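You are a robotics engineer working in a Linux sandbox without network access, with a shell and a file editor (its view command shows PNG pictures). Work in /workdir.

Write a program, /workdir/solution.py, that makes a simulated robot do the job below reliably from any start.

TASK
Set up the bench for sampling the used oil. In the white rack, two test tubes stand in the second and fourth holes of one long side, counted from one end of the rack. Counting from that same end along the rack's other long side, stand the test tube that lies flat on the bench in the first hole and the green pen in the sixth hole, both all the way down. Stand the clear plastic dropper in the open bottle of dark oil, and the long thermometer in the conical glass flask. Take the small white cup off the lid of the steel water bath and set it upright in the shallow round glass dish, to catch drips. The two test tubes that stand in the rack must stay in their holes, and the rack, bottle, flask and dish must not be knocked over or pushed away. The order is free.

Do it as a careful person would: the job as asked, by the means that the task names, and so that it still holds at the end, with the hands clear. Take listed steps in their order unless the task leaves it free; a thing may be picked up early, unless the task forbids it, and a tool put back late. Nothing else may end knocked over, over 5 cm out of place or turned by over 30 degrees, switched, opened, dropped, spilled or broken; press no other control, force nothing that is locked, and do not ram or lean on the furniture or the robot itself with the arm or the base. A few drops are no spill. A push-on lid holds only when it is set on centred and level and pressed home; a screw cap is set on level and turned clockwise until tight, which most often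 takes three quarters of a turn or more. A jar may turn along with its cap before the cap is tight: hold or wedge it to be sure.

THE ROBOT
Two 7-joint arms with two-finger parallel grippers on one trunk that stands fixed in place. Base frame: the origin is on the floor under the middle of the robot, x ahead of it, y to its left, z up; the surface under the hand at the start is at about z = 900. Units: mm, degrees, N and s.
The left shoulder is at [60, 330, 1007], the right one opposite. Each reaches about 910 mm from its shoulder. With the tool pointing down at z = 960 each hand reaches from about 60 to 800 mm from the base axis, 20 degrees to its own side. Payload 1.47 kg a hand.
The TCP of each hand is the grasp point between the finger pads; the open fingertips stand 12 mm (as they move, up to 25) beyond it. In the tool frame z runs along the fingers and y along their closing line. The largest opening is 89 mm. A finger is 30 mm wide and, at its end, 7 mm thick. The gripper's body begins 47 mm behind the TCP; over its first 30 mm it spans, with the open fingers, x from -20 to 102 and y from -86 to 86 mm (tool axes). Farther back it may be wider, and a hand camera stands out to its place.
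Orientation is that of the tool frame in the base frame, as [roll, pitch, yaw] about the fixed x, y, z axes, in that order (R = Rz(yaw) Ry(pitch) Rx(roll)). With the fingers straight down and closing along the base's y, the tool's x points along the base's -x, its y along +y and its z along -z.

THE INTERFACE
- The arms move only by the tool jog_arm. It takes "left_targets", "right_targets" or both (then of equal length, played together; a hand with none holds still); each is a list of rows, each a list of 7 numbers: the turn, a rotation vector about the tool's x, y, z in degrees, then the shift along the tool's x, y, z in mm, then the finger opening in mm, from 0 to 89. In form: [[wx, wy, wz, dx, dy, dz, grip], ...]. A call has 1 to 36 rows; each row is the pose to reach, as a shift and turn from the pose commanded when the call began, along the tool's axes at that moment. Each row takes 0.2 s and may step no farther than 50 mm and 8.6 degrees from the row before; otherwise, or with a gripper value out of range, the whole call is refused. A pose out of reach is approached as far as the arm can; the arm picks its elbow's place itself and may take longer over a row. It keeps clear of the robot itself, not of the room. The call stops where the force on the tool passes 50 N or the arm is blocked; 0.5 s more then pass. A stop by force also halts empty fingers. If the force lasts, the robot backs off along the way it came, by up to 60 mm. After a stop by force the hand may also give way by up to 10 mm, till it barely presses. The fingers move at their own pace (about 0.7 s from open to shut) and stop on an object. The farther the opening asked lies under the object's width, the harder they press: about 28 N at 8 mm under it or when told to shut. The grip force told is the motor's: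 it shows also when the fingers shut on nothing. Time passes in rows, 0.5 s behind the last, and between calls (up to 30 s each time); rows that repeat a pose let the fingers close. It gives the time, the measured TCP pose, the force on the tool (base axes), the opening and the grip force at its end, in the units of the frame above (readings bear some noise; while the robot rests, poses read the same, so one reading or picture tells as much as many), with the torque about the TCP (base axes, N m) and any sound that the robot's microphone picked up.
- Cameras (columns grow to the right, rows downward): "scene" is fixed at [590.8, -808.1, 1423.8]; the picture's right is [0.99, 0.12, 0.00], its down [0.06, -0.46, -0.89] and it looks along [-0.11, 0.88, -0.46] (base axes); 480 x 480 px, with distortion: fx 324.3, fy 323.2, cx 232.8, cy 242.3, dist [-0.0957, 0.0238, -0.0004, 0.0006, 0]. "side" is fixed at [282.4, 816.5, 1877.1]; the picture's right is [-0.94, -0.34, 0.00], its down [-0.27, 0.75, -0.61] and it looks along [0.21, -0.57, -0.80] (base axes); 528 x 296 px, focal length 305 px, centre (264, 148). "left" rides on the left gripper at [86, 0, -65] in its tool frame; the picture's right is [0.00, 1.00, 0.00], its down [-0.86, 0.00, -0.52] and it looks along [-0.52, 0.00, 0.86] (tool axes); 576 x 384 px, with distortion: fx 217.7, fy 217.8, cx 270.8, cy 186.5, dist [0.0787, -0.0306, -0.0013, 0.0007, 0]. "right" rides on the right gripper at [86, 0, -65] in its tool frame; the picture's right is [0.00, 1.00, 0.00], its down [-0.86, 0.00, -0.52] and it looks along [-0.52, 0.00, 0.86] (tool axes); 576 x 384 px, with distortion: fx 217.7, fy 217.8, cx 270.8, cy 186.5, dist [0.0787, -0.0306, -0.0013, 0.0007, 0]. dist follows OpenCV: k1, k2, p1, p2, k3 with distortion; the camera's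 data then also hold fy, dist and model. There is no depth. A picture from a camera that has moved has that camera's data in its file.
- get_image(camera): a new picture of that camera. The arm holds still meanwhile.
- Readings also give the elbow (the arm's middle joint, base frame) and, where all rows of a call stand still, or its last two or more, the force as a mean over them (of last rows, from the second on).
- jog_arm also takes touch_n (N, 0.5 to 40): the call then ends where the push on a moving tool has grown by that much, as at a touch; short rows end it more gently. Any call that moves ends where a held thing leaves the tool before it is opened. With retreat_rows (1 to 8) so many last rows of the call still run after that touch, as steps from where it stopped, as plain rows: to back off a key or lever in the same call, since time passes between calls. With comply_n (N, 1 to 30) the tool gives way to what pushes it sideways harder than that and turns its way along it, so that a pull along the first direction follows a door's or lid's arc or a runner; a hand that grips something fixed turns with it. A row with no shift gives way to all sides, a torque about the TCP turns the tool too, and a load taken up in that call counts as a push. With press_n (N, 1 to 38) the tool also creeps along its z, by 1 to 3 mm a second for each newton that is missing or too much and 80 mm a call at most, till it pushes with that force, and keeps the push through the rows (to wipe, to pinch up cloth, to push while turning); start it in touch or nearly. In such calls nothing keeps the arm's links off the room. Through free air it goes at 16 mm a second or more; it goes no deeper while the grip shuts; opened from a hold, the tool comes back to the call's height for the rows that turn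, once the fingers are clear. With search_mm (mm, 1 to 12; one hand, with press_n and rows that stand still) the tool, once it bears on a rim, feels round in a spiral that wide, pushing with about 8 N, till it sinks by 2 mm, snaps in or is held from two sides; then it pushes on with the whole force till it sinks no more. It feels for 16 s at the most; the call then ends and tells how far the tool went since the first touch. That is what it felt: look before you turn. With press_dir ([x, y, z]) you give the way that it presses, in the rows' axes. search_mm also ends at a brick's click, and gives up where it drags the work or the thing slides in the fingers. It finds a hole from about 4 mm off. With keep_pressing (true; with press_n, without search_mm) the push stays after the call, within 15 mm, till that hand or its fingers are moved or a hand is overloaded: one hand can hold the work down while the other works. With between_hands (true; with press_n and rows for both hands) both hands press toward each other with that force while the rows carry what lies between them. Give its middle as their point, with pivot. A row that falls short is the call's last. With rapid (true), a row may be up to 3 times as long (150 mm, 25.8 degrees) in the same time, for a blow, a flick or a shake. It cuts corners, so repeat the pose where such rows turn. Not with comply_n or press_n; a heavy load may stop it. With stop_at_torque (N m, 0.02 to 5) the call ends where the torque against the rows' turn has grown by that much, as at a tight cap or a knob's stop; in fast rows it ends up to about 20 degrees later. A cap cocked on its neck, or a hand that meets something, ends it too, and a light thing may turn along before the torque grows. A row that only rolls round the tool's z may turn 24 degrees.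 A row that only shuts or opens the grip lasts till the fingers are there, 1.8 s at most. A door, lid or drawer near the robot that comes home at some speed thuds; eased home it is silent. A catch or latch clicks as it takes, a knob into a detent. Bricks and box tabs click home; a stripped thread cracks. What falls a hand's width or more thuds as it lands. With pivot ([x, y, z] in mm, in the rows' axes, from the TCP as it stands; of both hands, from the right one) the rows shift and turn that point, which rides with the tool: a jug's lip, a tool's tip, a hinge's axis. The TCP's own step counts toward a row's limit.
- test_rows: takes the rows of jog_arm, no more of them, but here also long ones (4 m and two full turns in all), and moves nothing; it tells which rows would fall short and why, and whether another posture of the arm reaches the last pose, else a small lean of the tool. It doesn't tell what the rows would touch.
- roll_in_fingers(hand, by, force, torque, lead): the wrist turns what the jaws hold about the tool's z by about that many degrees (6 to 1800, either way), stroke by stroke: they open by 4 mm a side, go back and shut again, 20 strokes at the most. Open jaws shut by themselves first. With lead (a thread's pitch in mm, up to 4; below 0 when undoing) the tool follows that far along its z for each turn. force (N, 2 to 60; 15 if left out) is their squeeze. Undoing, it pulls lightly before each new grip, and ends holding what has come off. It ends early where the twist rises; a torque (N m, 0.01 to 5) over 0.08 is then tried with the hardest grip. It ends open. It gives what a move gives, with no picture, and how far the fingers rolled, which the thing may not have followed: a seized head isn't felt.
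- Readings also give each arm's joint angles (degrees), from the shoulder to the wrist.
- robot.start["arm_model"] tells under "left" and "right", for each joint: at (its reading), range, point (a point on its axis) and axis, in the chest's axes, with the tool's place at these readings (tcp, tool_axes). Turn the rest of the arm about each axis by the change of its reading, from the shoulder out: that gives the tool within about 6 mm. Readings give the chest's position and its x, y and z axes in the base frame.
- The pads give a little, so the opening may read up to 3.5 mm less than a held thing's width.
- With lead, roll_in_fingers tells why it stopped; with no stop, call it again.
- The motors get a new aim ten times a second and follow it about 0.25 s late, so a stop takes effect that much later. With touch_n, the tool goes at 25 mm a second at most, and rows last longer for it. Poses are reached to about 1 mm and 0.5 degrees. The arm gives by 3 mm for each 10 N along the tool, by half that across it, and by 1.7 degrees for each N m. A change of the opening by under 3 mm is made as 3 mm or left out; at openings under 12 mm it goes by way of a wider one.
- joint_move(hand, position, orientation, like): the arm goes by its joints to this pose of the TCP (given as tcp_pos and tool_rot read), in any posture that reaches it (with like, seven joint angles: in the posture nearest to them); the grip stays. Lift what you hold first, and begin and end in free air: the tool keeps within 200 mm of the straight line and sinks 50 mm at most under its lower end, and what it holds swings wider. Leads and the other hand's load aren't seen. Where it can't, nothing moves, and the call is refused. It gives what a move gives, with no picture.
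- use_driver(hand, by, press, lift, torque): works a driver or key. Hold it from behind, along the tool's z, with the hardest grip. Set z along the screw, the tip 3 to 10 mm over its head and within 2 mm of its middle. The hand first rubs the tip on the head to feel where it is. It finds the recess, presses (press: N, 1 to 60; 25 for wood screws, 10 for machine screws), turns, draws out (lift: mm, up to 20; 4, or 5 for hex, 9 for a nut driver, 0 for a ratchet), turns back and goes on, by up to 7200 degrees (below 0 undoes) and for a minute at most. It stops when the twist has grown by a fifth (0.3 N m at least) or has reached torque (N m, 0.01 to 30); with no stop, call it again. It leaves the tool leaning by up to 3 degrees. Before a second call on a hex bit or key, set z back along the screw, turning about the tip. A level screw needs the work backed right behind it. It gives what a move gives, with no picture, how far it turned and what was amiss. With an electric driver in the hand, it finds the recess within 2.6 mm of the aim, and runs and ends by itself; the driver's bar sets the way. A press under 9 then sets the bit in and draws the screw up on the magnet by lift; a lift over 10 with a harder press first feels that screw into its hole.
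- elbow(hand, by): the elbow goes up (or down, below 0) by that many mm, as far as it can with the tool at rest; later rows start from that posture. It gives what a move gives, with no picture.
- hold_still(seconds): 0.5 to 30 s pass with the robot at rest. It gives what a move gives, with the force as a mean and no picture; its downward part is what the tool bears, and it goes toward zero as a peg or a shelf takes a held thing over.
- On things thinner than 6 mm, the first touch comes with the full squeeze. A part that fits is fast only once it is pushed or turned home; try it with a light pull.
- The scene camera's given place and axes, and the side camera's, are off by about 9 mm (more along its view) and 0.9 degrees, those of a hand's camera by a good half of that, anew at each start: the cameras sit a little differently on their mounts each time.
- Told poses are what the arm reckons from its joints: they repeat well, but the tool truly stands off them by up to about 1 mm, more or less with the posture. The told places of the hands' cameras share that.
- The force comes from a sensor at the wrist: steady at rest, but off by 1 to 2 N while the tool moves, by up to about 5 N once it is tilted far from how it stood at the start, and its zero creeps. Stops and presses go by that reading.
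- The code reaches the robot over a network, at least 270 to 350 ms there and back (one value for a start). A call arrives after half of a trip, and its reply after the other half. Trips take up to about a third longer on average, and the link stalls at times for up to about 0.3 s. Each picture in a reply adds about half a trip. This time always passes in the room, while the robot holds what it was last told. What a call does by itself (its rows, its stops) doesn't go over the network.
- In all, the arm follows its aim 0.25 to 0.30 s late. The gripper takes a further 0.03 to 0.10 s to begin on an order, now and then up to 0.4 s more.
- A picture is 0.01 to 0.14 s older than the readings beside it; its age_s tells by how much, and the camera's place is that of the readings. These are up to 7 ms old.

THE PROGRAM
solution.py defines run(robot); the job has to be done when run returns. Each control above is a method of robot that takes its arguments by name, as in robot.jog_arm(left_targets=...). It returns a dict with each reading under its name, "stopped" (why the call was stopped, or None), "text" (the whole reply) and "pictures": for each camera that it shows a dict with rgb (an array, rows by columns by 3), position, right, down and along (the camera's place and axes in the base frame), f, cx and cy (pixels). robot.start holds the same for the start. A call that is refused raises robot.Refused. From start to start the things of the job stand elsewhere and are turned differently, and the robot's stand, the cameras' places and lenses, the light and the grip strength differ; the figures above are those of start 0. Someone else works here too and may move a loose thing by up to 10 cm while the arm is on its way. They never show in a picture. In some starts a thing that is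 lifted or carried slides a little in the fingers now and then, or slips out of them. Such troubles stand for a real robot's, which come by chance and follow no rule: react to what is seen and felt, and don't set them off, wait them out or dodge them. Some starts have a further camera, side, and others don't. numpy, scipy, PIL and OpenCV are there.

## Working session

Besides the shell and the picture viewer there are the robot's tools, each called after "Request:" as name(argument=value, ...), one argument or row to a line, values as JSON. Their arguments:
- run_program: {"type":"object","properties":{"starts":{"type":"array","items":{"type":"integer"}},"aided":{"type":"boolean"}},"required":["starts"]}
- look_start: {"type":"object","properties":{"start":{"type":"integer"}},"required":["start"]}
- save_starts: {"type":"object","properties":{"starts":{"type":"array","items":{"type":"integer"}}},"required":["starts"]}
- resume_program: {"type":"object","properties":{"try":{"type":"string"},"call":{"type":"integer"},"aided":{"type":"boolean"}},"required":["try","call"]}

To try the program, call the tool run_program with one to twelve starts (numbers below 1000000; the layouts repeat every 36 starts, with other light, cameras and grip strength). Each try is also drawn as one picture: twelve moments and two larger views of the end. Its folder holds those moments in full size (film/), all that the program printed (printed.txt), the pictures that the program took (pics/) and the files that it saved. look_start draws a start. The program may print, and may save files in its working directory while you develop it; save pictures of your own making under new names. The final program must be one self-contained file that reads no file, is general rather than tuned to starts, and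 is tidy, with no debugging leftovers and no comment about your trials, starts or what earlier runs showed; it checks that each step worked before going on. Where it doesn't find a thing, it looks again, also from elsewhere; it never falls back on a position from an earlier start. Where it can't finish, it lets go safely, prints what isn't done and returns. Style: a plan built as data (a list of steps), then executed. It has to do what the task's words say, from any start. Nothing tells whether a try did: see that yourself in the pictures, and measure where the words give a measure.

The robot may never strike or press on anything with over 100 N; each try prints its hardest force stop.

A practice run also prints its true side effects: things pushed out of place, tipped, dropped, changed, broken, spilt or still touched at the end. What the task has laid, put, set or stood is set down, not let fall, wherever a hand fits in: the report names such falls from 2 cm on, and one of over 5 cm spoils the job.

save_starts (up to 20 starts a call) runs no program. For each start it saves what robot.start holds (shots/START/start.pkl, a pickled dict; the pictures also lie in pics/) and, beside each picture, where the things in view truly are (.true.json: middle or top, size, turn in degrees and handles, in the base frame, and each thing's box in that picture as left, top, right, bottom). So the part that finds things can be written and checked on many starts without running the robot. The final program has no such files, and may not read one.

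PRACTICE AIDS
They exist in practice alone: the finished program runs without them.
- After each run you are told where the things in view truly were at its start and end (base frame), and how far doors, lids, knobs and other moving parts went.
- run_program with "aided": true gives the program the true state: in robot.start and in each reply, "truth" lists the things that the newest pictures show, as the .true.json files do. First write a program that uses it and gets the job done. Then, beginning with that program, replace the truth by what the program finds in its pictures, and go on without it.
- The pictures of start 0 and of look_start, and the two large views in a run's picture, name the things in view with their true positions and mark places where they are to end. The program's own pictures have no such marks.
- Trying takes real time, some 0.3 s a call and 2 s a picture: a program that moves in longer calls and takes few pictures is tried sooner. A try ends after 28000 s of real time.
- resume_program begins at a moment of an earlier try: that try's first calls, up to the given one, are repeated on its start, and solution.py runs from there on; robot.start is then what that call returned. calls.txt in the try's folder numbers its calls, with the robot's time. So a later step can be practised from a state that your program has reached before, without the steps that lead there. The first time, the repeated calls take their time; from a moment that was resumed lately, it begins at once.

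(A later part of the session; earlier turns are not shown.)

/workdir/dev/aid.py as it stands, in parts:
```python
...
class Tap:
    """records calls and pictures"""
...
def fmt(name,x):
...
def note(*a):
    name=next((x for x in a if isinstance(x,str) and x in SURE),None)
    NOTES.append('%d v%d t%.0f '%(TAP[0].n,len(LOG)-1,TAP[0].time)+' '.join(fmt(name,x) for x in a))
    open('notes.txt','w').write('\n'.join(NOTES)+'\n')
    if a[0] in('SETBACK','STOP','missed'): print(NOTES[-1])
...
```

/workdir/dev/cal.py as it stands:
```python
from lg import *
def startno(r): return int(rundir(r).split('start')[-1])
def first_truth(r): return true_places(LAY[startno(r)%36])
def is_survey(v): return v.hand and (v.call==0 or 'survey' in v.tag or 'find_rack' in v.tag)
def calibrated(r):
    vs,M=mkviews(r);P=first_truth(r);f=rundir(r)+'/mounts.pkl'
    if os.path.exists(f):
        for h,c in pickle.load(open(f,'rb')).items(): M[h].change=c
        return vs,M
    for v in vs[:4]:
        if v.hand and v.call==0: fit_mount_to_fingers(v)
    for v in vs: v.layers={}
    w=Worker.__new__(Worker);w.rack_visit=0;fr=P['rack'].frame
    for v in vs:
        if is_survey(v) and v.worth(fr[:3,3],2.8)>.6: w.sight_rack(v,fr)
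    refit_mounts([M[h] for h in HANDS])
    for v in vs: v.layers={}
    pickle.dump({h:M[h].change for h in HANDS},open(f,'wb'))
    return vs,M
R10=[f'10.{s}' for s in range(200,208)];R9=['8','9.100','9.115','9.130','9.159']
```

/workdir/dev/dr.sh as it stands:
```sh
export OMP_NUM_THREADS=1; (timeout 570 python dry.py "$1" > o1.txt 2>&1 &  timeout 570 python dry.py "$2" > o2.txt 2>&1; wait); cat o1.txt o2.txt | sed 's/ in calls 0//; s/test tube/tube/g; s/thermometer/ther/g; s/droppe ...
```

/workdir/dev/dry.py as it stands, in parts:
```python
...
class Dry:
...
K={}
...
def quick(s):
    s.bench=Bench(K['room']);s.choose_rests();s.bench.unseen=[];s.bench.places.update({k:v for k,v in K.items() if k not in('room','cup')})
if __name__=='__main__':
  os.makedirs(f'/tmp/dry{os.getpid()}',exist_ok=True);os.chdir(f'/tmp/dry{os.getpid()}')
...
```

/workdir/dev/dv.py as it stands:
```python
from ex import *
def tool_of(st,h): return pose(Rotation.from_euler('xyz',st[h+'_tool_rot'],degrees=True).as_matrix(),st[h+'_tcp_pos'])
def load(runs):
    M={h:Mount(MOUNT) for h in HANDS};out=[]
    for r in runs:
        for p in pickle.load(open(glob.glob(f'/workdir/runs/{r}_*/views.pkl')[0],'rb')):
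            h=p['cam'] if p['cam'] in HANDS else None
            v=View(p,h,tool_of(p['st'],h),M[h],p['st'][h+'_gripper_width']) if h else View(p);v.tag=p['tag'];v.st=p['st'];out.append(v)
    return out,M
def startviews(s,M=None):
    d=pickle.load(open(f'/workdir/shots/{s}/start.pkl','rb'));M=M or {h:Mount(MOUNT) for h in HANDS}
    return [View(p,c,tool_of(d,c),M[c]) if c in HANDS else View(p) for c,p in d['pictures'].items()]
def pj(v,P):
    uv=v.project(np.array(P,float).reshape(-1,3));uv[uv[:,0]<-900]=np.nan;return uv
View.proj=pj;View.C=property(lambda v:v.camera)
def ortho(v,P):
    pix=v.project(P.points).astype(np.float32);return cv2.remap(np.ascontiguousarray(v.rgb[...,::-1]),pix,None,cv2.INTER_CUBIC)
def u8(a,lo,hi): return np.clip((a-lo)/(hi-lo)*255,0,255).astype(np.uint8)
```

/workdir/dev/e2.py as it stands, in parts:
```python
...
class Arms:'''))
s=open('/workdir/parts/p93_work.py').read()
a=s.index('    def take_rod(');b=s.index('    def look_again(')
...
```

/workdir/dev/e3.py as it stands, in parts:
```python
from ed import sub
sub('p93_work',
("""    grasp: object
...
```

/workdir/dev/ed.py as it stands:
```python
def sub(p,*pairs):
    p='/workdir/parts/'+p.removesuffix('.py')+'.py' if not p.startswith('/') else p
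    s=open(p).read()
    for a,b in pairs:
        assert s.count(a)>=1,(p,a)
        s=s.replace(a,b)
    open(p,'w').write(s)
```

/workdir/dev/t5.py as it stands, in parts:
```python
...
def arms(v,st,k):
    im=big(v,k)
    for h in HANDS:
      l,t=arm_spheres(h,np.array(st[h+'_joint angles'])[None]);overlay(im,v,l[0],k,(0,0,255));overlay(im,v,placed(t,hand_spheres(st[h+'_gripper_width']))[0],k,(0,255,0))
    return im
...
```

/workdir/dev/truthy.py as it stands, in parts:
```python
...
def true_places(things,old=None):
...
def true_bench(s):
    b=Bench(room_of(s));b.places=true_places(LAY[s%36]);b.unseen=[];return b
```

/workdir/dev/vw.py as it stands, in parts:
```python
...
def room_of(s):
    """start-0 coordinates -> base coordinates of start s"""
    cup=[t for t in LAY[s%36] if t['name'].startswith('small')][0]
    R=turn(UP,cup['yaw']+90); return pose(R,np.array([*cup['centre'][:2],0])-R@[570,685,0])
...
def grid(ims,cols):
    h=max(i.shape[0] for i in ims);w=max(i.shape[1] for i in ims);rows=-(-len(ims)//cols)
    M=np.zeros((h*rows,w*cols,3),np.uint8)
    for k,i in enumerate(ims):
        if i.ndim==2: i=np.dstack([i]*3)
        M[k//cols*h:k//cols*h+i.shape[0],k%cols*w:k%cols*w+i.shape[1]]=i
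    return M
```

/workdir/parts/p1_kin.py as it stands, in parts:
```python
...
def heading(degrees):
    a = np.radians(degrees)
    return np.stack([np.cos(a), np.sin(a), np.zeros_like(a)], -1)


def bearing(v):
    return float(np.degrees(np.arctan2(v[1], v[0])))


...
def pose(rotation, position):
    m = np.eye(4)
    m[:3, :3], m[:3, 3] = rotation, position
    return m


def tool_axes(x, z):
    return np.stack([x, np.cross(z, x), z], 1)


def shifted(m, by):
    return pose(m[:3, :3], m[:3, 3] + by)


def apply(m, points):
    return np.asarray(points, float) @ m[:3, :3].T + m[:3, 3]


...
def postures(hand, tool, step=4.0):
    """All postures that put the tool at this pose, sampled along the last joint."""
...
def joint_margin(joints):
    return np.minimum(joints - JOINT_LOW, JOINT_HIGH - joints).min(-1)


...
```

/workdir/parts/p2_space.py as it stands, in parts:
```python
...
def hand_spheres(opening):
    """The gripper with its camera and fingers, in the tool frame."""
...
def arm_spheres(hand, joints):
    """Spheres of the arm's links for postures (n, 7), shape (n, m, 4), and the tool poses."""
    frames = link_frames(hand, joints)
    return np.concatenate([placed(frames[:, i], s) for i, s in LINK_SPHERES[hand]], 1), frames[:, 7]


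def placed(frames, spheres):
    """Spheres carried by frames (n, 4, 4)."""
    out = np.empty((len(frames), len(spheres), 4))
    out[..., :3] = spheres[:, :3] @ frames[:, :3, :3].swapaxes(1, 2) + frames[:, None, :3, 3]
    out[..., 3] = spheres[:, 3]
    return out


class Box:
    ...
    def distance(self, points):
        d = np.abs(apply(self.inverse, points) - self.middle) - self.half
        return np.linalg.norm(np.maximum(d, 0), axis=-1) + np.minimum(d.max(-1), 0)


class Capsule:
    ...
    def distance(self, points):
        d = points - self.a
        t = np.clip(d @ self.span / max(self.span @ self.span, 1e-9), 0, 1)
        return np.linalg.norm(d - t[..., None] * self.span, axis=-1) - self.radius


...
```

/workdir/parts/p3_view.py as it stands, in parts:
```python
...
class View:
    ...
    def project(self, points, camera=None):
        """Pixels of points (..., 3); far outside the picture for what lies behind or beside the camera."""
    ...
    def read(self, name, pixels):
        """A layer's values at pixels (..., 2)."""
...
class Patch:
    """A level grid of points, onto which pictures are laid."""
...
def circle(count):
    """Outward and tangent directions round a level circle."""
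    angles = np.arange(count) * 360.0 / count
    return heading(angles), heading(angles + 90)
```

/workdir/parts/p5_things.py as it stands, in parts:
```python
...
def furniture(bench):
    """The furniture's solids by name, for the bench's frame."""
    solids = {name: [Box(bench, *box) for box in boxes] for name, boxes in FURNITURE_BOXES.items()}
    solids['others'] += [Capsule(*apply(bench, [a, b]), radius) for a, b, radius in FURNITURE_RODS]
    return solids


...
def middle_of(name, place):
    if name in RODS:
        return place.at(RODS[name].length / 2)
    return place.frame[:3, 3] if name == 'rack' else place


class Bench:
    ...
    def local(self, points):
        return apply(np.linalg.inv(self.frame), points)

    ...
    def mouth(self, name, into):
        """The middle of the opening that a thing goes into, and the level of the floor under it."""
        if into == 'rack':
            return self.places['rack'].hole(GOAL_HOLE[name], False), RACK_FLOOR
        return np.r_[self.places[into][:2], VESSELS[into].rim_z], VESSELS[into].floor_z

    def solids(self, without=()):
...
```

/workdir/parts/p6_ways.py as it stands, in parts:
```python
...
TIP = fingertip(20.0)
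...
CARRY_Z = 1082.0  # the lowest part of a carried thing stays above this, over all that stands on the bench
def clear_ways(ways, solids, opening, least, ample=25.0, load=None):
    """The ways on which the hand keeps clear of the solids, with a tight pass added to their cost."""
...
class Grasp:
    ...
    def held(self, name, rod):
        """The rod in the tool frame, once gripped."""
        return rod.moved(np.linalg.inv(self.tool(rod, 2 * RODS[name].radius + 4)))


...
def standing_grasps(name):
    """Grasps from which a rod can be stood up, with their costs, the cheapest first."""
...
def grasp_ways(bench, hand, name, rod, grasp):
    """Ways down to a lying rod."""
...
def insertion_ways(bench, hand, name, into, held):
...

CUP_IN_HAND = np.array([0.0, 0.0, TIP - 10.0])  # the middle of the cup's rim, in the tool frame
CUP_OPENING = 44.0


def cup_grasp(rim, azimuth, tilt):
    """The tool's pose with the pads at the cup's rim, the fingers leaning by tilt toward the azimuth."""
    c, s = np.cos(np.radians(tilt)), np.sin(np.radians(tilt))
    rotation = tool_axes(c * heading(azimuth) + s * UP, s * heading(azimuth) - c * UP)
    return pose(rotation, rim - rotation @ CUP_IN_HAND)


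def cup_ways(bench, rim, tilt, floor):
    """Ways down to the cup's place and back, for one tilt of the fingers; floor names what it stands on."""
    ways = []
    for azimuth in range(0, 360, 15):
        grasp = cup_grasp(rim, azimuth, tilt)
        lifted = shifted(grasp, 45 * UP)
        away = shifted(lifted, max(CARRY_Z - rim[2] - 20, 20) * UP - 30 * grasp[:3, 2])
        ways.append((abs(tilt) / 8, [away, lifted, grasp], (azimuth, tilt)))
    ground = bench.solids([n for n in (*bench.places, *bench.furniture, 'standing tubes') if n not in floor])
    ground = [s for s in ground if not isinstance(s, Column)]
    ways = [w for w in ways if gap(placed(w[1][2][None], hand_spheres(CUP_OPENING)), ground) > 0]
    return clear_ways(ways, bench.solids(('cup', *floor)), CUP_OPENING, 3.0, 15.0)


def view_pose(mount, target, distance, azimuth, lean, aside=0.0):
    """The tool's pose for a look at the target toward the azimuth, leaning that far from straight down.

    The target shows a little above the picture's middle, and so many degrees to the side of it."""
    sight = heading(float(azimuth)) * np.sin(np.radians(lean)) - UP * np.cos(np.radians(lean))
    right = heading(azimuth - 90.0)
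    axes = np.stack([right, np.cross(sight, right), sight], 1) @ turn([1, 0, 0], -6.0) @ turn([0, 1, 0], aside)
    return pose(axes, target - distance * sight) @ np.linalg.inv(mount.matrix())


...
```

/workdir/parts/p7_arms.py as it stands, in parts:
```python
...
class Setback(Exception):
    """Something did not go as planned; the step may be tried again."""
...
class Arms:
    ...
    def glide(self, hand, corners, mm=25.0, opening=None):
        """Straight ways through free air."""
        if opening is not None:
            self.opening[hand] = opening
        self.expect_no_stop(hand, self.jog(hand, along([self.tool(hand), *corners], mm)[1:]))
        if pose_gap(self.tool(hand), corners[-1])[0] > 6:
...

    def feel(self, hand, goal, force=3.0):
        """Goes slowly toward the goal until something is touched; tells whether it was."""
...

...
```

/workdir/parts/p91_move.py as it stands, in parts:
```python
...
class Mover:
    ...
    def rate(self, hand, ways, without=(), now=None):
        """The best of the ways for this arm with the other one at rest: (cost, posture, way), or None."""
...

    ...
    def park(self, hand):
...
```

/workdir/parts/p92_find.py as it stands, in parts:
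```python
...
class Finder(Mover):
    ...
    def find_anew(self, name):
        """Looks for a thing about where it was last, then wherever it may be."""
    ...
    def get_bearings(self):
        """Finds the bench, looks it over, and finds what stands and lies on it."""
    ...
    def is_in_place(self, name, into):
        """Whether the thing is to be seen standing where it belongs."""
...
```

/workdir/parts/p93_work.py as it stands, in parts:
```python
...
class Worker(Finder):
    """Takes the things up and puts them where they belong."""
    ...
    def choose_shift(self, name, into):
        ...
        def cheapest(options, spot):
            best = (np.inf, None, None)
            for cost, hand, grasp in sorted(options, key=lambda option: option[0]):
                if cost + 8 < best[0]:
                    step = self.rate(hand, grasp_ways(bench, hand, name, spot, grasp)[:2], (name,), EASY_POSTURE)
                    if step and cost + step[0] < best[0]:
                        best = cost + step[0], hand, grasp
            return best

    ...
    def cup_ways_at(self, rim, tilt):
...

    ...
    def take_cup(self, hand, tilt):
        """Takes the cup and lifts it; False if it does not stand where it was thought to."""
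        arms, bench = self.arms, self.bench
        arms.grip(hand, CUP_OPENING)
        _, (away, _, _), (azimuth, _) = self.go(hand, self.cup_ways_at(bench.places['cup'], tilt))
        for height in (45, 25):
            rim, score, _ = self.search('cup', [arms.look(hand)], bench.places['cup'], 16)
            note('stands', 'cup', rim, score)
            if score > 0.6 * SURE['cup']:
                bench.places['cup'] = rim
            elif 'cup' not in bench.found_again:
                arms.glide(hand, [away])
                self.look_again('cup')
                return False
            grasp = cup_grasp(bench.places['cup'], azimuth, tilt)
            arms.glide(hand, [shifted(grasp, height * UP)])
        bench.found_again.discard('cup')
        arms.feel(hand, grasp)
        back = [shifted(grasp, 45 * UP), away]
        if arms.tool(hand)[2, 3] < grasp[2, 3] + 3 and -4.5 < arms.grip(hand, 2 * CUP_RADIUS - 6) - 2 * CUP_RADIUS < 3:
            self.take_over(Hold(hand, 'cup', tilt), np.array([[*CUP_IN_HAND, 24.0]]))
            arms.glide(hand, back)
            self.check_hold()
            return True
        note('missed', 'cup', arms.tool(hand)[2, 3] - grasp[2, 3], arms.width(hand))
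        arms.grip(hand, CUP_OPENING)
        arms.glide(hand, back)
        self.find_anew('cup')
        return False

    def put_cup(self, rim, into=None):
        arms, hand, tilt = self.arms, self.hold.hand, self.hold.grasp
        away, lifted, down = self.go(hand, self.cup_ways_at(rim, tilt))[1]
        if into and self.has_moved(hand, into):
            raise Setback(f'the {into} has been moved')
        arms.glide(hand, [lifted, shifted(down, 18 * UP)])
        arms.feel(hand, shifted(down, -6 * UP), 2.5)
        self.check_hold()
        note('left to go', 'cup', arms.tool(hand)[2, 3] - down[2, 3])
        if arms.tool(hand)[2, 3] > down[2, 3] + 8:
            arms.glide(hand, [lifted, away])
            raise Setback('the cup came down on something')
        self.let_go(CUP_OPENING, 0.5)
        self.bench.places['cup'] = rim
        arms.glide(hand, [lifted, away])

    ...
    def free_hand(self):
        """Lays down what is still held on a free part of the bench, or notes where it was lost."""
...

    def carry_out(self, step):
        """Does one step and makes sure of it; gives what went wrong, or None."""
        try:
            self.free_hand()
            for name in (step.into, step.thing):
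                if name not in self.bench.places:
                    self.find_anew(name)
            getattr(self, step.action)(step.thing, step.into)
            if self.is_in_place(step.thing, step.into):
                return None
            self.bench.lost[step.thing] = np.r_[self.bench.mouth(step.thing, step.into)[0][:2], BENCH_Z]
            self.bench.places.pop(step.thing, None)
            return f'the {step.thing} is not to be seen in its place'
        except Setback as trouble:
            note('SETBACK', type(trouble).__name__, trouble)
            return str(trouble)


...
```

View /workdir/dev/a.png

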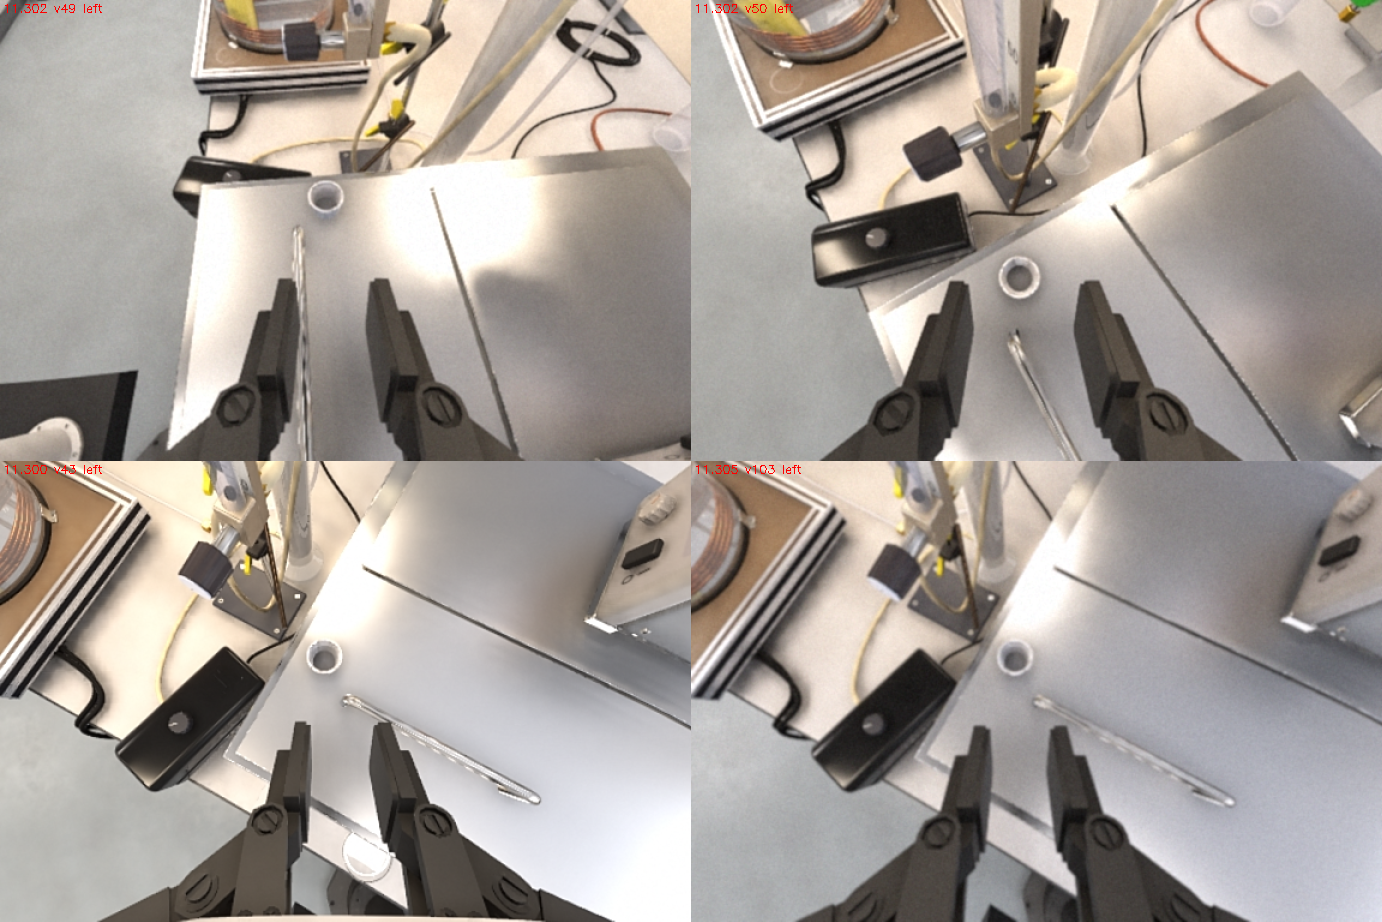

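```bash
cd /workdir/dev; cat > c2.py <<'E'
from truthy import *
for n,h in((26,'left'),(26,'right'),(32,'right')):
  B=true_bench(n);c=B.places['cup'];yaw=bearing(B.frame[:3,0])
  S=B.solids(('cup',));S2=B.solids(('cup','bath'));lid=B.furniture['bath']
  for beyond,up in((10,0),(5,0),(3,3)):
    print(n,h,'tip beyond',beyond,up)
    for tilt in (56,59,62,65,68,71,75):
        row=''
        for az in range(-10,100,8):
            cs,sn=np.cos(np.radians(tilt)),np.sin(np.radians(tilt));R=tool_axes(cs*heading(az+yaw)+sn*UP,sn*heading(az+yaw)-cs*UP)
            T=pose(R,c+up*UP-R@[0,0,TIP-beyond]);q=postures(h,T,2.)
            if not len(q): continue
            sp=placed(T[None],hand_spheres(40.))
            row+=' %d:%d/%d/%d'%(az,gap(sp,S2)[0],gap(sp,lid)[0],gap(arm_spheres(h,q)[0][:,BASE_COLUMN:],S).max())
        if row: print(tilt,row)
E
python c2.py
```

```text
26 left tip beyond 10 0
65  14:-12/4/63 22:-16/3/60 30:-13/3/57
68  6:-7/-1/58 14:-12/-2/56 22:-17/-2/53 30:-15/-2/50 38:-9/-2/47
71  -2:-2/-7/53 6:-6/-7/53 14:-12/-8/50 22:-18/-9/47 30:-17/-9/43 38:-10/-9/39
75  -2:-2/-15/46 6:-7/-15/45 14:-11/-16/43 22:-17/-17/38 30:-20/-17/33 38:-12/-17/28 46:-18/-17/25
26 left tip beyond 5 0
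65  14:-10/6/66 22:-12/6/64 30:-13/5/60
68  6:-5/1/62 14:-10/0/60 22:-13/0/57 30:-16/0/53 38:-11/0/50
71  -2:-3/-3/57 6:-5/-4/57 14:-10/-5/54 22:-14/-7/50 30:-19/-7/46 38:-13/-7/41 46:-11/-7/39
75  -2:-3/-10/50 6:-6/-11/49 14:-11/-13/46 22:-13/-15/42 30:-20/-16/36 38:-14/-16/31 46:-14/-16/27
26 left tip beyond 3 3
65  14:-10/10/71 22:-11/10/68 30:-12/9/64
68  6:-5/5/66 14:-9/4/64 22:-11/3/61 30:-14/2/57 38:-10/2/53
71  -2:-2/0/61 6:-5/0/61 14:-9/-1/58 22:-11/-3/54 30:-15/-3/50 38:-12/-3/45 46:-8/-3/43
75  -2:-2/-6/54 6:-6/-7/53 14:-9/-9/50 22:-11/-12/46 30:-18/-12/40 38:-15/-12/34 46:-11/-12/31
26 right tip beyond 10 0
59  62:-1/4/42 70:-15/4/33
62  54:-5/4/41 62:-5/4/35 70:-17/4/26 78:-31/4/21
65  46:-8/3/42 54:-9/3/34 62:-9/3/24 70:-16/3/18 78:-29/3/12 86:-17/3/3
68  38:-9/-2/47 46:-12/-2/35 54:-13/-2/25 62:-13/-2/15 70:-13/-2/7 78:-23/-2/3 86:-14/-2/-5 94:-14/-2/-9
71  38:-10/-9/39 46:-15/-9/27 54:-17/-9/19 62:-17/-9/7 70:-17/-9/-3 78:-17/-9/-10 86:-17/-9/-13 94:-17/-9/-15
75  38:-12/-17/28 46:-18/-17/18 54:-23/-17/9 62:-23/-17/-1 70:-22/-17/-17 78:-23/-17/-27 86:-23/-17/-26 94:-23/-17/-24
26 right tip beyond 5 0
59  54:0/7/54 62:0/7/45 70:-12/7/36 78:-22/7/32
62  46:-2/7/54 54:-3/7/44 62:-3/7/38 70:-15/7/29 78:-29/7/23 86:-17/7/16
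65  46:-5/5/46 54:-7/5/36 62:-7/5/28 70:-15/5/21 78:-31/5/15 86:-17/5/7
68  38:-11/0/50 46:-8/0/39 54:-11/0/28 62:-11/0/19 70:-13/0/10 78:-25/0/5 86:-15/0/-2 94:-13/0/-5
71  38:-13/-7/41 46:-11/-7/31 54:-16/-7/20 62:-16/-7/11 70:-16/-7/0 78:-18/-7/-8 86:-16/-7/-11 94:-16/-7/-11
75  30:-20/-16/36 38:-14/-16/31 46:-14/-16/22 54:-21/-16/12 62:-22/-16/0 70:-22/-16/-14 78:-22/-16/-26 86:-21/-16/-23 94:-21/-16/-21
26 right tip beyond 3 3
59  54:4/11/57 62:3/11/49 70:-10/11/40 78:-18/11/35
62  46:0/11/58 54:0/11/48 62:0/11/41 70:-13/11/33 78:-25/11/27 86:-15/11/19
65  46:-1/9/51 54:-3/9/40 62:-3/9/31 70:-14/9/24 78:-31/9/19 86:-17/9/10
68  38:-10/2/53 46:-5/2/43 54:-8/2/32 62:-8/2/22 70:-14/2/13 78:-28/2/9 86:-17/2/1 94:-14/2/-1
71  38:-12/-3/45 46:-8/-3/35 54:-12/-3/24 62:-12/-3/14 70:-12/-3/3 78:-21/-3/-4 86:-14/-3/-8 94:-13/-3/-8
75  30:-18/-12/40 38:-15/-12/34 46:-11/-12/26 54:-18/-12/16 62:-18/-12/3 70:-18/-12/-10 78:-18/-12/-22 86:-18/-12/-19 94:-18/-12/-18
32 right tip beyond 10 0
65  62:-9/3/16
68  54:-13/-2/16 62:-13/-2/7 70:-13/-2/1 78:-23/-2/-12
71  46:-15/-9/19 54:-17/-9/7 62:-17/-9/-3 70:-17/-9/-10 78:-17/-9/-22
75  38:-12/-17/28 46:-18/-17/9 54:-23/-17/-3 62:-23/-17/-15 70:-22/-17/-27 78:-23/-17/-35 86:-23/-17/-36
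32 right tip beyond 5 0
65  54:-7/5/29 62:-7/5/21 70:-15/5/12
68  46:-8/0/32 54:-11/0/19 62:-11/0/10 70:-13/0/5 78:-25/0/-8
71  46:-11/-7/24 54:-16/-7/11 62:-16/-7/0 70:-16/-7/-8 78:-18/-7/-18 86:-16/-7/-24
75  38:-14/-16/31 46:-14/-16/13 54:-21/-16/0 62:-22/-16/-12 70:-22/-16/-24 78:-22/-16/-32 86:-21/-16/-32
32 right tip beyond 3 3
65  54:-3/9/33 62:-3/9/25 70:-14/9/15
68  46:-5/2/36 54:-8/2/23 62:-8/2/14 70:-14/2/8 78:-28/2/-4
71  46:-8/-3/28 54:-12/-3/14 62:-12/-3/3 70:-12/-3/-4 78:-21/-3/-15 86:-14/-3/-20
75  38:-15/-12/34 46:-11/-12/17 54:-18/-12/3 62:-18/-12/-9 70:-18/-12/-21 78:-18/-12/-29 86:-18/-12/-28
```

```bash
cd /workdir/dev; cat > c3.py <<'E'
from cal import *
ims=[]
H=np.array(eval(sys.argv[1]),float)
for r,idx in(('11.302',(47,48,50,51)),('11.300',(42,44,45,63))):
    vs,M=calibrated(r);F=room_of(startno(r))
    for i in idx:
        v=vs[i];k=4
        c=v.project(apply(F,[[550,650,1205]]))[0].astype(int);x0,y0=np.clip(c-[45,50],0,[576-90,384-100])
        im=cv2.resize(np.ascontiguousarray(v.rgb[y0:y0+100,x0:x0+90,::-1]),None,fx=k,fy=k,interpolation=cv2.INTER_CUBIC)
        for a,b in zip(H,H[1:]):
            for p in(v.project(apply(F,np.linspace(a,b,1+int(np.linalg.norm(a-b)/10)+1)))+.5-[x0,y0])*k: cv2.circle(im,(int(p[0]),int(p[1])),2,(0,0,255),-1)
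        cv2.putText(im,'%s %d '%(r,i)+str(apply(np.linalg.inv(F),v.eye).round()),(3,14),0,.45,(255,0,0));ims.append(im)
cv2.imwrite('a.png',grid(ims,4))
E
python c3.py "[(545,650,1187),(545,646,1222),(545,502,1222),(545,498,1187)]"
```

```text
(no output)
```

View /workdir/dev/a.png

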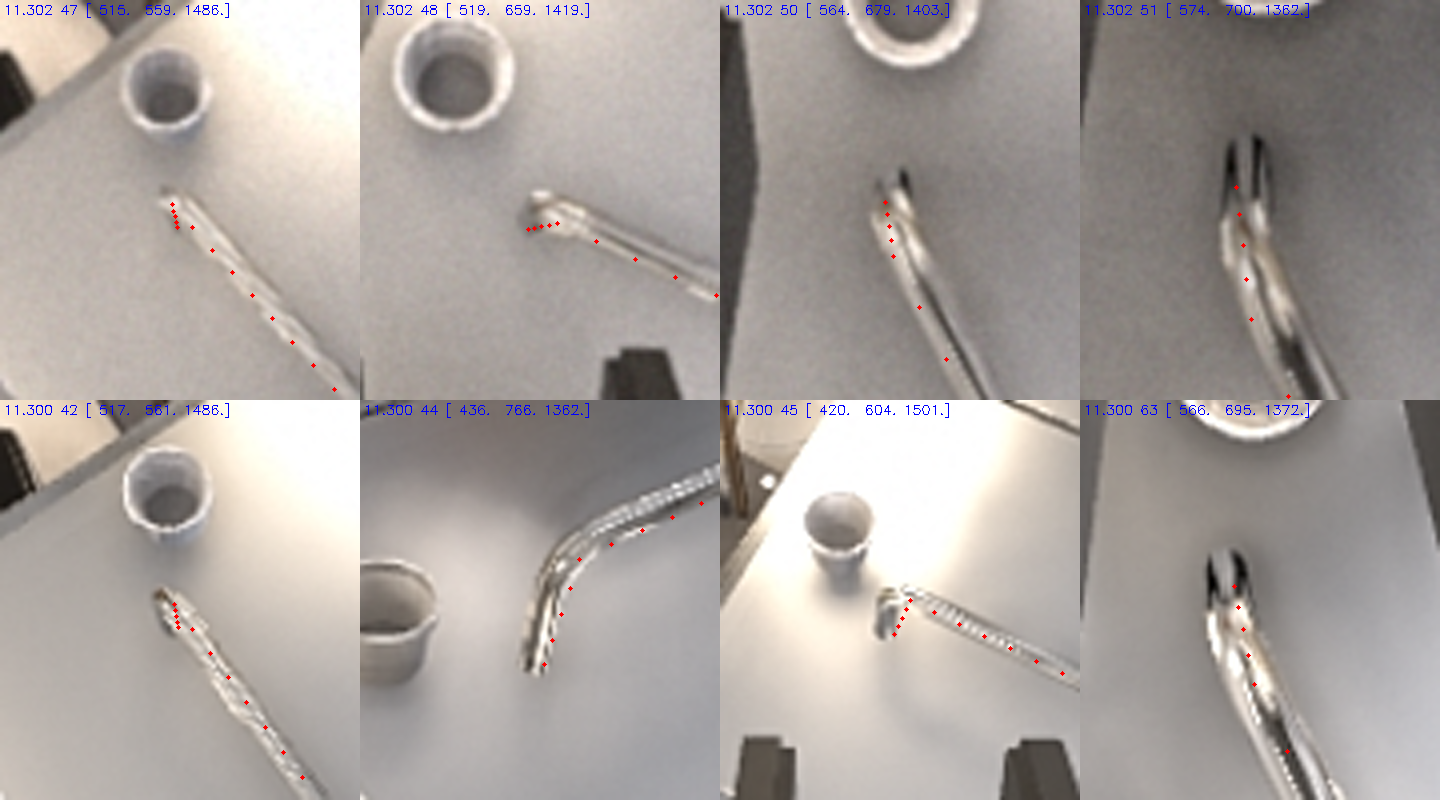

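```bash
cd /workdir/dev; python - <<'E'
from ed import sub
sub('p5_things',("""    ((545, 650, 1187), (545, 646, 1222), 6), ((545, 646, 1222), (545, 502, 1222), 7),
    ((545, 502, 1222), (545, 498, 1187), 6),
""","""    ((547, 653, 1187), (547, 652, 1214), 5), ((547, 652, 1214), (547, 641, 1223), 5), ((547, 641, 1223), (547, 502, 1223), 5),
    ((547, 502, 1223), (547, 498, 1187), 6),
"""))
E
cat > c2.py <<'E'
from truthy import *
for n,h in((26,'right'),(32,'right')):
  B=true_bench(n);c=B.places['cup'];yaw=bearing(B.frame[:3,0])
  S=B.solids(('cup',));S2=B.solids(('cup','bath'));lid=B.furniture['bath']
  for beyond,up in((6,8),(6,10)):
    print(n,h,'tip beyond',beyond,up)
    for tilt in (56,59,62,64,66,68,71):
        row=''
        for az in range(34,75,5):
            cs,sn=np.cos(np.radians(tilt)),np.sin(np.radians(tilt));R=tool_axes(cs*heading(az+yaw)+sn*UP,sn*heading(az+yaw)-cs*UP)
            T=pose(R,c-R@[-up,0,TIP-beyond]);q=postures(h,T,2.)
            if not len(q): continue
            sp=placed(T[None],hand_spheres(40.))
            row+=' %d:%d/%d/%d(%d)'%(az,gap(sp,S2)[0],gap(sp,lid)[0],gap(arm_spheres(h,q)[0][:,BASE_COLUMN:],S).max(),joint_margin(q).max())
        if row: print(tilt,row)
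E
python c2.py
```

```text
26 right tip beyond 6 8
62  54:4/13/48(11) 59:4/13/44(16) 64:0/13/41(17) 69:-9/13/37(17) 74:-17/13/32(15)
64  49:1/13/48(13) 54:1/13/43(19) 59:1/13/38(21) 64:0/13/34(23) 69:-10/13/31(23) 74:-19/13/27(21)
66  44:0/10/49(12) 49:0/10/43(19) 54:-1/10/37(23) 59:-1/10/32(26) 64:0/10/27(27) 69:-10/10/23(27) 74:-20/10/21(26)
68  39:-4/6/52(6) 44:0/6/45(18) 49:-3/6/38(24) 54:-3/6/32(27) 59:-3/6/26(29) 64:-3/6/20(30) 69:-10/6/15(30) 74:-20/6/12(29)
71  39:-6/0/47(17) 44:-3/0/38(24) 49:-6/0/30(29) 54:-8/0/25(32) 59:-7/0/18(34) 64:-7/0/12(34) 69:-8/0/5(34) 74:-17/0/0(33)
26 right tip beyond 6 10
62  54:6/15/49(9) 59:5/15/45(14) 64:0/15/42(15) 69:-8/15/37(15) 74:-16/15/32(13)
64  49:3/15/49(11) 54:3/15/43(17) 59:3/15/39(20) 64:0/15/35(21) 69:-10/15/33(21) 74:-18/15/27(20)
66  44:2/12/50(9) 49:1/12/44(18) 54:0/12/38(22) 59:0/12/33(25) 64:-1/12/28(26) 69:-10/12/24(26) 74:-20/12/22(24)
68  39:-2/8/51(0) 44:0/8/46(17) 49:-1/8/39(23) 54:-2/8/33(26) 59:-1/8/27(28) 64:-1/8/21(29) 69:-10/8/17(29) 74:-21/8/14(28)
71  39:-4/1/48(16) 44:-2/1/38(23) 49:-5/1/32(28) 54:-6/1/25(31) 59:-5/1/20(33) 64:-5/1/13(34) 69:-9/1/6(34) 74:-18/1/1(33)
32 right tip beyond 6 8
66  59:-1/10/21(1) 64:0/10/16(3)
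68  54:-3/6/23(10) 59:-3/6/17(13) 64:-3/6/13(13) 69:-10/6/8(12) 74:-20/6/0(7)
71  44:-3/0/31(6) 49:-6/0/21(14) 54:-8/0/14(18) 59:-7/0/7(20) 64:-7/0/2(21) 69:-8/0/-1(20) 74:-17/0/-8(17)
32 right tip beyond 6 10
68  54:-2/8/23(7) 59:-1/8/18(11) 64:-1/8/14(11) 69:-10/8/7(10) 74:-21/8/0(3)
71  49:-5/1/23(13) 54:-6/1/15(17) 59:-5/1/9(19) 64:-5/1/3(19) 69:-9/1/0(18) 74:-18/1/-7(16)
```

```bash
cd /workdir/dev; cat > e4.py <<'E'
from ed import sub
s=open('/workdir/parts/p6_ways.py').read()
a=s.index('CUP_IN_HAND =');b=s.index('def view_pose(')
s=s[:a]+'''CUP_OPENING = 44.0
CUP_TILTS = (0, 15, 30, -15, 45, -30, 58)
STRETCHED_TILTS = (62, 65, 68)  # for a cup at the end of the reach: the pads take only its lip, and come in on a slant


def cup_in_hand(tilt):
    """The middle of the cup's rim, in the tool frame."""
    return np.array([-9.0, 0.0, TIP - 6.0] if tilt in STRETCHED_TILTS else [0.0, 0.0, TIP - 10.0])


def cup_grasp(rim, azimuth, tilt, height=0.0):
    """The tool's pose with the pads at the cup's rim or that high above, the fingers leaning by tilt toward the azimuth."""
    c, s, ahead = np.cos(np.radians(tilt)), np.sin(np.radians(tilt)), heading(float(azimuth))
    rotation = tool_axes(c * ahead + s * UP, s * ahead - c * UP)
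    return pose(rotation, rim + height * (UP - 0.4 * ahead * (tilt in STRETCHED_TILTS)) - rotation @ cup_in_hand(tilt))


def cup_ways(bench, rim, tilt, floor):
    """Ways down to the cup's place and back, for one tilt of the fingers; floor names what it stands on."""
    ways, stretched = [], tilt in STRETCHED_TILTS
    for azimuth in range(0, 360, 4 if stretched else 15):
        grasp, lifted = cup_grasp(rim, azimuth, tilt), cup_grasp(rim, azimuth, tilt, 48.0)
        away = shifted(lifted, max(CARRY_Z - rim[2] - 20, 20) * UP - 30 * grasp[:3, 2])
        ways.append((abs(tilt) / 8, [away, lifted, grasp], (azimuth, tilt)))
    ground = bench.solids([n for n in (*bench.places, *bench.furniture, 'standing tubes') if n not in floor])
    ground = [s for s in ground if not isinstance(s, Column)]
    ways = [w for w in ways if gap(placed(w[1][2][None], hand_spheres(CUP_OPENING)), ground) > 0]
    least = -4.0 if stretched and rim[2] > LID_Z else 3.0
    return clear_ways(ways, bench.solids(('cup', *floor)), CUP_OPENING, least, 15.0)


'''+s[b:]
open('/workdir/parts/p6_ways.py','w').write(s)
sub('p93_work',
("""        best = (np.inf, None, None)
        for tilt, hand in product((0, 15, 30, -15, 45, -30, 58), HANDS):
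""","""        best = (np.inf, None, None)
        for tilt, hand in product(CUP_TILTS + STRETCHED_TILTS, HANDS):
            if tilt in STRETCHED_TILTS and best[2] in CUP_TILTS:
                break
"""),
("for height in (45, 25):","for height in (48, 25):"),
("""            grasp = cup_grasp(bench.places['cup'], azimuth, tilt)
            arms.glide(hand, [shifted(grasp, height * UP)])
""","""            arms.glide(hand, [cup_grasp(bench.places['cup'], azimuth, tilt, height)])
        grasp, lifted = (cup_grasp(bench.places['cup'], azimuth, tilt, height) for height in (0, 48))
"""),
("        back = [shifted(grasp, 45 * UP), away]\n","        back = [lifted, away]\n"),
("np.array([[*CUP_IN_HAND, 24.0]])","np.array([[*cup_in_hand(tilt), 24.0]])"),
("""        away, lifted, down = self.go(hand, self.cup_ways_at(rim, tilt))[1]
""","""        _, (away, lifted, down), (azimuth, _) = self.go(hand, self.cup_ways_at(rim, tilt))
"""),
("[lifted, shifted(down, 18 * UP)]","[lifted, cup_grasp(rim, azimuth, tilt, 18)]"),
("arms.feel(hand, shifted(down, -6 * UP), 2.5)","arms.feel(hand, cup_grasp(rim, azimuth, tilt, -6), 2.5)"),
)
E
python e4.py; M=qc G='cup|follow' bash dr.sh "[26,0,15]" "[32,21,16]"
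```

```text
 26|real 4|[cup e0.0 0.80 1.0] [cup right 62] [stands cup e0.0 0.80] [stands cup e0.0 0.80] [left to go cup -3.3] [in place cup 0.80] ['v9', 't45']|
 0|real 2|[cup e0.0 0.80 1.0] [cup left 45] [stands cup e0.0 0.80] [stands cup e0.0 0.80] [left to go cup -3.3] [in place cup 0.80] ['v9', 't44']|
 15|real 4|[cup e0.0 0.80 1.0] [cup left 45] [stands cup e0.0 0.80] [stands cup e0.0 0.80] [left to go cup -3.0] [in place cup 0.80] ['v9', 't40']|
 32|real 3|[cup e0.0 0.80 1.0] [cup right 68] [stands cup e0.0 0.80] [stands cup e0.0 0.80] [left to go cup -3.3] [in place cup 0.80] ['v9', 't44']|
 21|real 2|[cup e0.0 0.80 1.0] [cup left -30] [stands cup e0.0 0.80] [stands cup e0.0 0.80] [left to go cup -3.3] [in place cup 0.80] ['v9', 't43']|
 16|real 4|[cup e0.0 0.80 1.0] [cup left -30] [stands cup e0.0 0.80] [stands cup e0.0 0.80] [left to go cup -3.0] [in place cup 0.80] ['v9', 't53']|
```

```bash
cd /workdir/dev; cat > e5.py <<'E'
from ed import sub
s=open('/workdir/parts/p93_work.py').read()
a=s.index('    def carry_out(')
s=s[:a]+'''    def attempt(self, step):
        """One try at a step, with a look at what came of it."""
        bench = self.bench
        self.free_hand()
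        for name in (step.into, step.thing):
            if name not in bench.places:
                self.find_anew(name)
        bench.stood.pop(step.thing, None)
        getattr(self, step.action)(step.thing, step.into)
        if not self.is_in_place(step.thing, step.into):
            bench.lost[step.thing] = np.r_[bench.mouth(step.thing, step.into)[0][:2], BENCH_Z]
            bench.places.pop(step.thing, None)
            raise Setback(f'the {step.thing} is not to be seen in its place')

    def carry_out(self, step):
        """Tries a step till it is done; gives what went wrong in the end, or None."""
        for _ in range(TRIES):
            try:
                return self.attempt(step)
            except (Setback, self.arms.robot.Refused) as setback:
                note('SETBACK', type(setback).__name__, setback)
                trouble = setback
                if isinstance(setback, Missing):
                    break
        return str(trouble)

    def withdraw(self):
        """Sets down what is still held, and takes both arms away from the work."""
        with suppress(Setback, self.arms.robot.Refused):
            self.free_hand()
        for hand in HANDS:
            with suppress(Setback, self.arms.robot.Refused):
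                self.park(hand)


@dataclass(frozen=True)
class Step:
    action: str
    thing: str
    into: str


# The tall thermometer comes last, so that it is not in the way of the rest.
PLAN = [
    Step('stand', 'test tube', 'rack'),
    Step('stand', 'pen', 'rack'),
    Step('stand', 'dropper', 'bottle'),
    Step('set_upright', 'cup', 'dish'),
    Step('stand', 'thermometer', 'flask'),
]
TRIES = 3
ROUNDS = 2  # a step that has failed is taken up again after the others


def run(robot):
    worker = Worker(robot)
    worker.get_bearings()
    open_steps = dict.fromkeys(PLAN)
    for _ in range(ROUNDS):
        open_steps = {step: trouble for step in open_steps if (trouble := worker.carry_out(step))}
    worker.withdraw()
    for step, trouble in open_steps.items():
        print(f'Not done: the {step.thing} in the {step.into} ({trouble}).')
'''
open('/workdir/parts/p93_work.py','w').write(s)
E
python e5.py; cd ..; git add -A parts dev/*.py dev/*.sh >/dev/null; git commit -qm "ctx5 fixes"; cd dev; M=q G='shift|None|follow|SETB' bash dr.sh "range(0,36,2)" "range(1,36,2)"
```

```text
 0|real 24|[tube inf None None] [shift tube 37.3 left g75 p-20 cf] ['v35', 't261']|
 2|95 v17 t145 SETBACK Setback there is no way to take the tube|181 v31 t268 SETBACK Setback there is no way to take the tube|266 v45 t389 SETBACK Setback there is no way to take the tube|real 120 in calls 1|[shift tube 58.5 right g75 p0 cf] [shift tube 54.8 left g75 p0] [shift tube 54.5 left g75 p0] [shift tube 54.5 left g75 p0] [shift tube 54.5 left g75 p0] [shift tube 54.5 left g75 p0] [shift tube 54.5 left g75 p0] [SETBACK Setback there is no way to take the tube] [shift tube 54.5 left g75 p0] [shift tube 54.5 left g75 p0] [shift tube 54.5 left g75 p0] [shift tube 54.5 left g75 p0] [shift tube 54.5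 left g75 p0] [shift tube 54.5 left g75 p0] [shift tube 54.5 left g75 p0] [SETBACK Setback there is no way to take the tube] [shift tube 54.5 left g75 p0] [shift tube 54.5 left g75 p0] [shift tube 54.5 left g75 p0] [shift tube 54.5 left g75 p0] [shift tube 54.5 left g75 p0] [shift tube 54.5 left g75 p0] [shift tube 54.5 left g75 p0] [SETBACK Setback there is no way to take the tube] [pen inf None None] [shift pen 40.5 right g43 p0 cf] [shift tube 52.5 left g75 p0] ['v79', 't655']|
 4|real 19| ['v33', 't229']|
 6|real 12| ['v33', 't226']|
 8|real 22|[tube inf None None] [shift tube 51.9 left g45 p20] ['v35', 't243']|
 10|real 20| ['v33', 't210']|
 12|real 17| ['v33', 't220']|
 14|real 19| ['v33', 't226']|
 16|real 15| ['v33', 't211']|
 18|real 22|[pen inf None None] [shift pen 33.5 right g71 p-20 cf] ['v35', 't242']|
 20|real 14| ['v33', 't234']|
 22|real 29|[tube inf None None] [shift tube 47.0 right g75 p-20] [pen inf None None] [shift pen 34.3 right g43 p-20] ['v37', 't265']|
 24|real 16| ['v33', 't246']|
 26|real 65|[shift drop 75.2 right g132 p-20] [shift ther 61.6 right g48 p-15 cf] ['v35', 't232']|
 28|real 30|[drop inf None None] [shift drop 44.4 right g112 p0 cf] ['v35', 't271']|
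 30|real 18|[shift tube 37.3 right g45 p-20] ['v35', 't244']|
 32|real 28|[tube inf None None] [shift tube 40.5 right g75 p0 r10] [drop inf None None] [shift drop 46.3 right g132 p0 cf] ['v37', 't242']|
 34|real 14| ['v33', 't236']|
 1|real 14| ['v33', 't210']|
 3|real 14| ['v33', 't236']|
 5|real 21|[drop inf None None] [shift drop 37.0 right g78 p0 cf] ['v35', 't250']|
 7|real 15|[pen inf None None] [shift pen 35.1 right g71 p0 cf] ['v35', 't245']|
 9|real 15| ['v33', 't225']|
 13|real 14|[pen inf None None] [shift pen 30.3 right g71 p-20] ['v35', 't250']|
 15|real 16| ['v33', 't203']|
 17|real 22|[drop inf None None] [shift drop 38.9 right g78 p-20 cf] ['v35', 't254']|
 19|real 12| ['v33', 't233']|
 21|real 29|[pen inf None None] [shift pen 50.3 right g71 p0 cf r-6] ['v35', 't247']|
 23|real 25|[drop inf None None] [shift drop 30.7 right g54 p0] ['v35', 't239']|
 25|0 v3 t0 SETBACK Setback there is no way to take the tube|0 v3 t0 SETBACK Setback there is no way to take the tube|0 v3 t0 SETBACK Setback there is no way to take the tube|104 v27 t189 SETBACK Setback there is no way to take the tube|104 v27 t189 SETBACK Setback there is no way to take the tube|104 v27 t189 SETBACK Setback there is no way to take the tube|Not done: the tube in the rack (there is no way to take the tube).|real 60|[tube inf None None] [shift tube inf None None] [SETBACK Setback there is no way to take the tube] [tube inf None None] [shift tube inf None None] [SETBACK Setback there is no way to take the tube] [tube inf None None] [shift tube inf None None] [SETBACK Setback there is no way to take the tube] [tube inf None None] [shift tube inf None None] [SETBACK Setback there is no way to take the tube] [tube inf None None] [shift tube inf None None] [SETBACK Setback there is no way to take the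 tube] [tube inf None None] [shift tube inf None None] [SETBACK Setback there is no way to take the tube] ['v27', 't189']|
 27|real 31|[tube inf None None] [shift tube 65.4 right g45 p-20 r10] ['v35', 't265']|
 29|real 18| ['v33', 't214']|
 31|real 12| ['v33', 't211']|
 33|real 18| ['v33', 't214']|
 35|real 19| ['v33', 't229']|bash: git: command not found
bash: git: command not found
```

```bash
cd /workdir/dev; mkdir -p bak; cp -r ../parts bak/p_$(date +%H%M); cat > d1.py <<'E'
from dry import *
def mk(n):
    K.clear();K.update(true_places(LAY[n]),room=room_of(n));aid.start_no=lambda:n
    TAP[:]=[Tap(Dry(n))];w=Worker(TAP[0]);quick(w);return w
def plot(w,out='a.png',extra=()):
    B=w.bench;k=.8;P=Patch([450,50,0],(1000,1300),1/k);im=np.full(P.shape+(3,),255,np.uint8)
    for z,col in((903,(200,200,200)),(950,(150,150,150)),(1030,(90,90,90))):
        pts=P.points+[0,0,z];d=np.min([s.distance(pts) for s in B.solids(('bench',))],0);im[d<0]=col
    im[np.abs(B.local(P.points)[...,0]-BENCH_EDGE)<2]=0
    def px(p): return tuple(int(x) for x in((np.array(p[:2])-P.origin[:2])*k)[::-1])
    for n in RODS:
        if n in B.places: cv2.circle(im,px(B.places[n].foot),4,(0,0,255),-1);cv2.putText(im,n[:3],px(middle_of(n,B.places[n])),0,.4,(255,0,0))
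    for n in GOAL_HOLE: cv2.circle(im,px(B.mouth(n,'rack')[0]),5,(0,200,0) if n=='pen' else (0,0,255),-1)
    for h in HANDS: cv2.circle(im,px(SHOULDER[h]),20,(255,0,0),2)
    return im[::-1,::-1]
if __name__=='__main__':
  ims=[]
  for n in eval(sys.argv[1]):
    w=mk(n);name,into=sys.argv[2],sys.argv[3];rod=w.bench.places[name];ims.append(plot(w));print('==',n)
    for c,g in standing_grasps(name):
        o=[]
        for h in HANDS:
            a=grasp_ways(w.bench,h,name,rod,g);b=insertion_ways(w.bench,h,name,into,g.held(name,rod))
            ra,rb=w.rate(h,a,(name,),EASY_POSTURE),w.rate(h,b,(name,),EASY_POSTURE)
            o.append('%s take %d %s ins %d %s'%(h[0],len(a),ra and round(ra[0]),len(b),rb and round(rb[0])))
        print(aid.fmt(name,g),*o)
  cv2.imwrite('a.png',np.hstack(ims))
E
python d1.py "[2,25]" "test tube" rack
```

```text
== 2
g122 p0 l take 0 None ins 4 51 r take 0 None ins 4 None
g110 p0 l take 0 None ins 5 38 r take 0 None ins 4 None
g122 p15 l take 0 None ins 4 None r take 0 None ins 4 None
g110 p15 l take 0 None ins 4 46 r take 0 None ins 4 None
g122 p-12 l take 5 12 ins 5 52 r take 5 14 ins 4 58
g122 p30 l take 0 None ins 6 None r take 0 None ins 5 None
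g110 p-12 l take 5 10 ins 5 None r take 5 8 ins 4 None
g110 p30 l take 0 None ins 5 None r take 0 None ins 4 None
g122 p45 cf l take 0 None ins 6 None r take 0 None ins 5 None
g110 p45 cf l take 0 None ins 6 None r take 0 None ins 5 None
g122 p58 cf l take 0 None ins 6 None r take 0 None ins 6 None
g110 p58 cf l take 0 None ins 6 None r take 0 None ins 5 None
== 25
g122 p0 l take 0 None ins 0 None r take 0 None ins 0 None
g110 p0 l take 0 None ins 0 None r take 0 None ins 0 None
g122 p15 l take 0 None ins 0 None r take 0 None ins 1 None
g110 p15 l take 0 None ins 0 None r take 0 None ins 1 None
g122 p-12 l take 2 41 ins 0 None r take 5 None ins 1 None
g122 p30 l take 0 None ins 0 None r take 0 None ins 1 None
g110 p-12 l take 2 40 ins 0 None r take 5 None ins 1 None
g110 p30 l take 0 None ins 0 None r take 0 None ins 1 None
g122 p45 cf l take 0 None ins 1 None r take 0 None ins 0 None
g110 p45 cf l take 0 None ins 0 None r take 0 None ins 0 None
g122 p58 cf l take 0 None ins 1 None r take 0 None ins 1 None
g110 p58 cf l take 0 None ins 1 None r take 0 None ins 1 None
```

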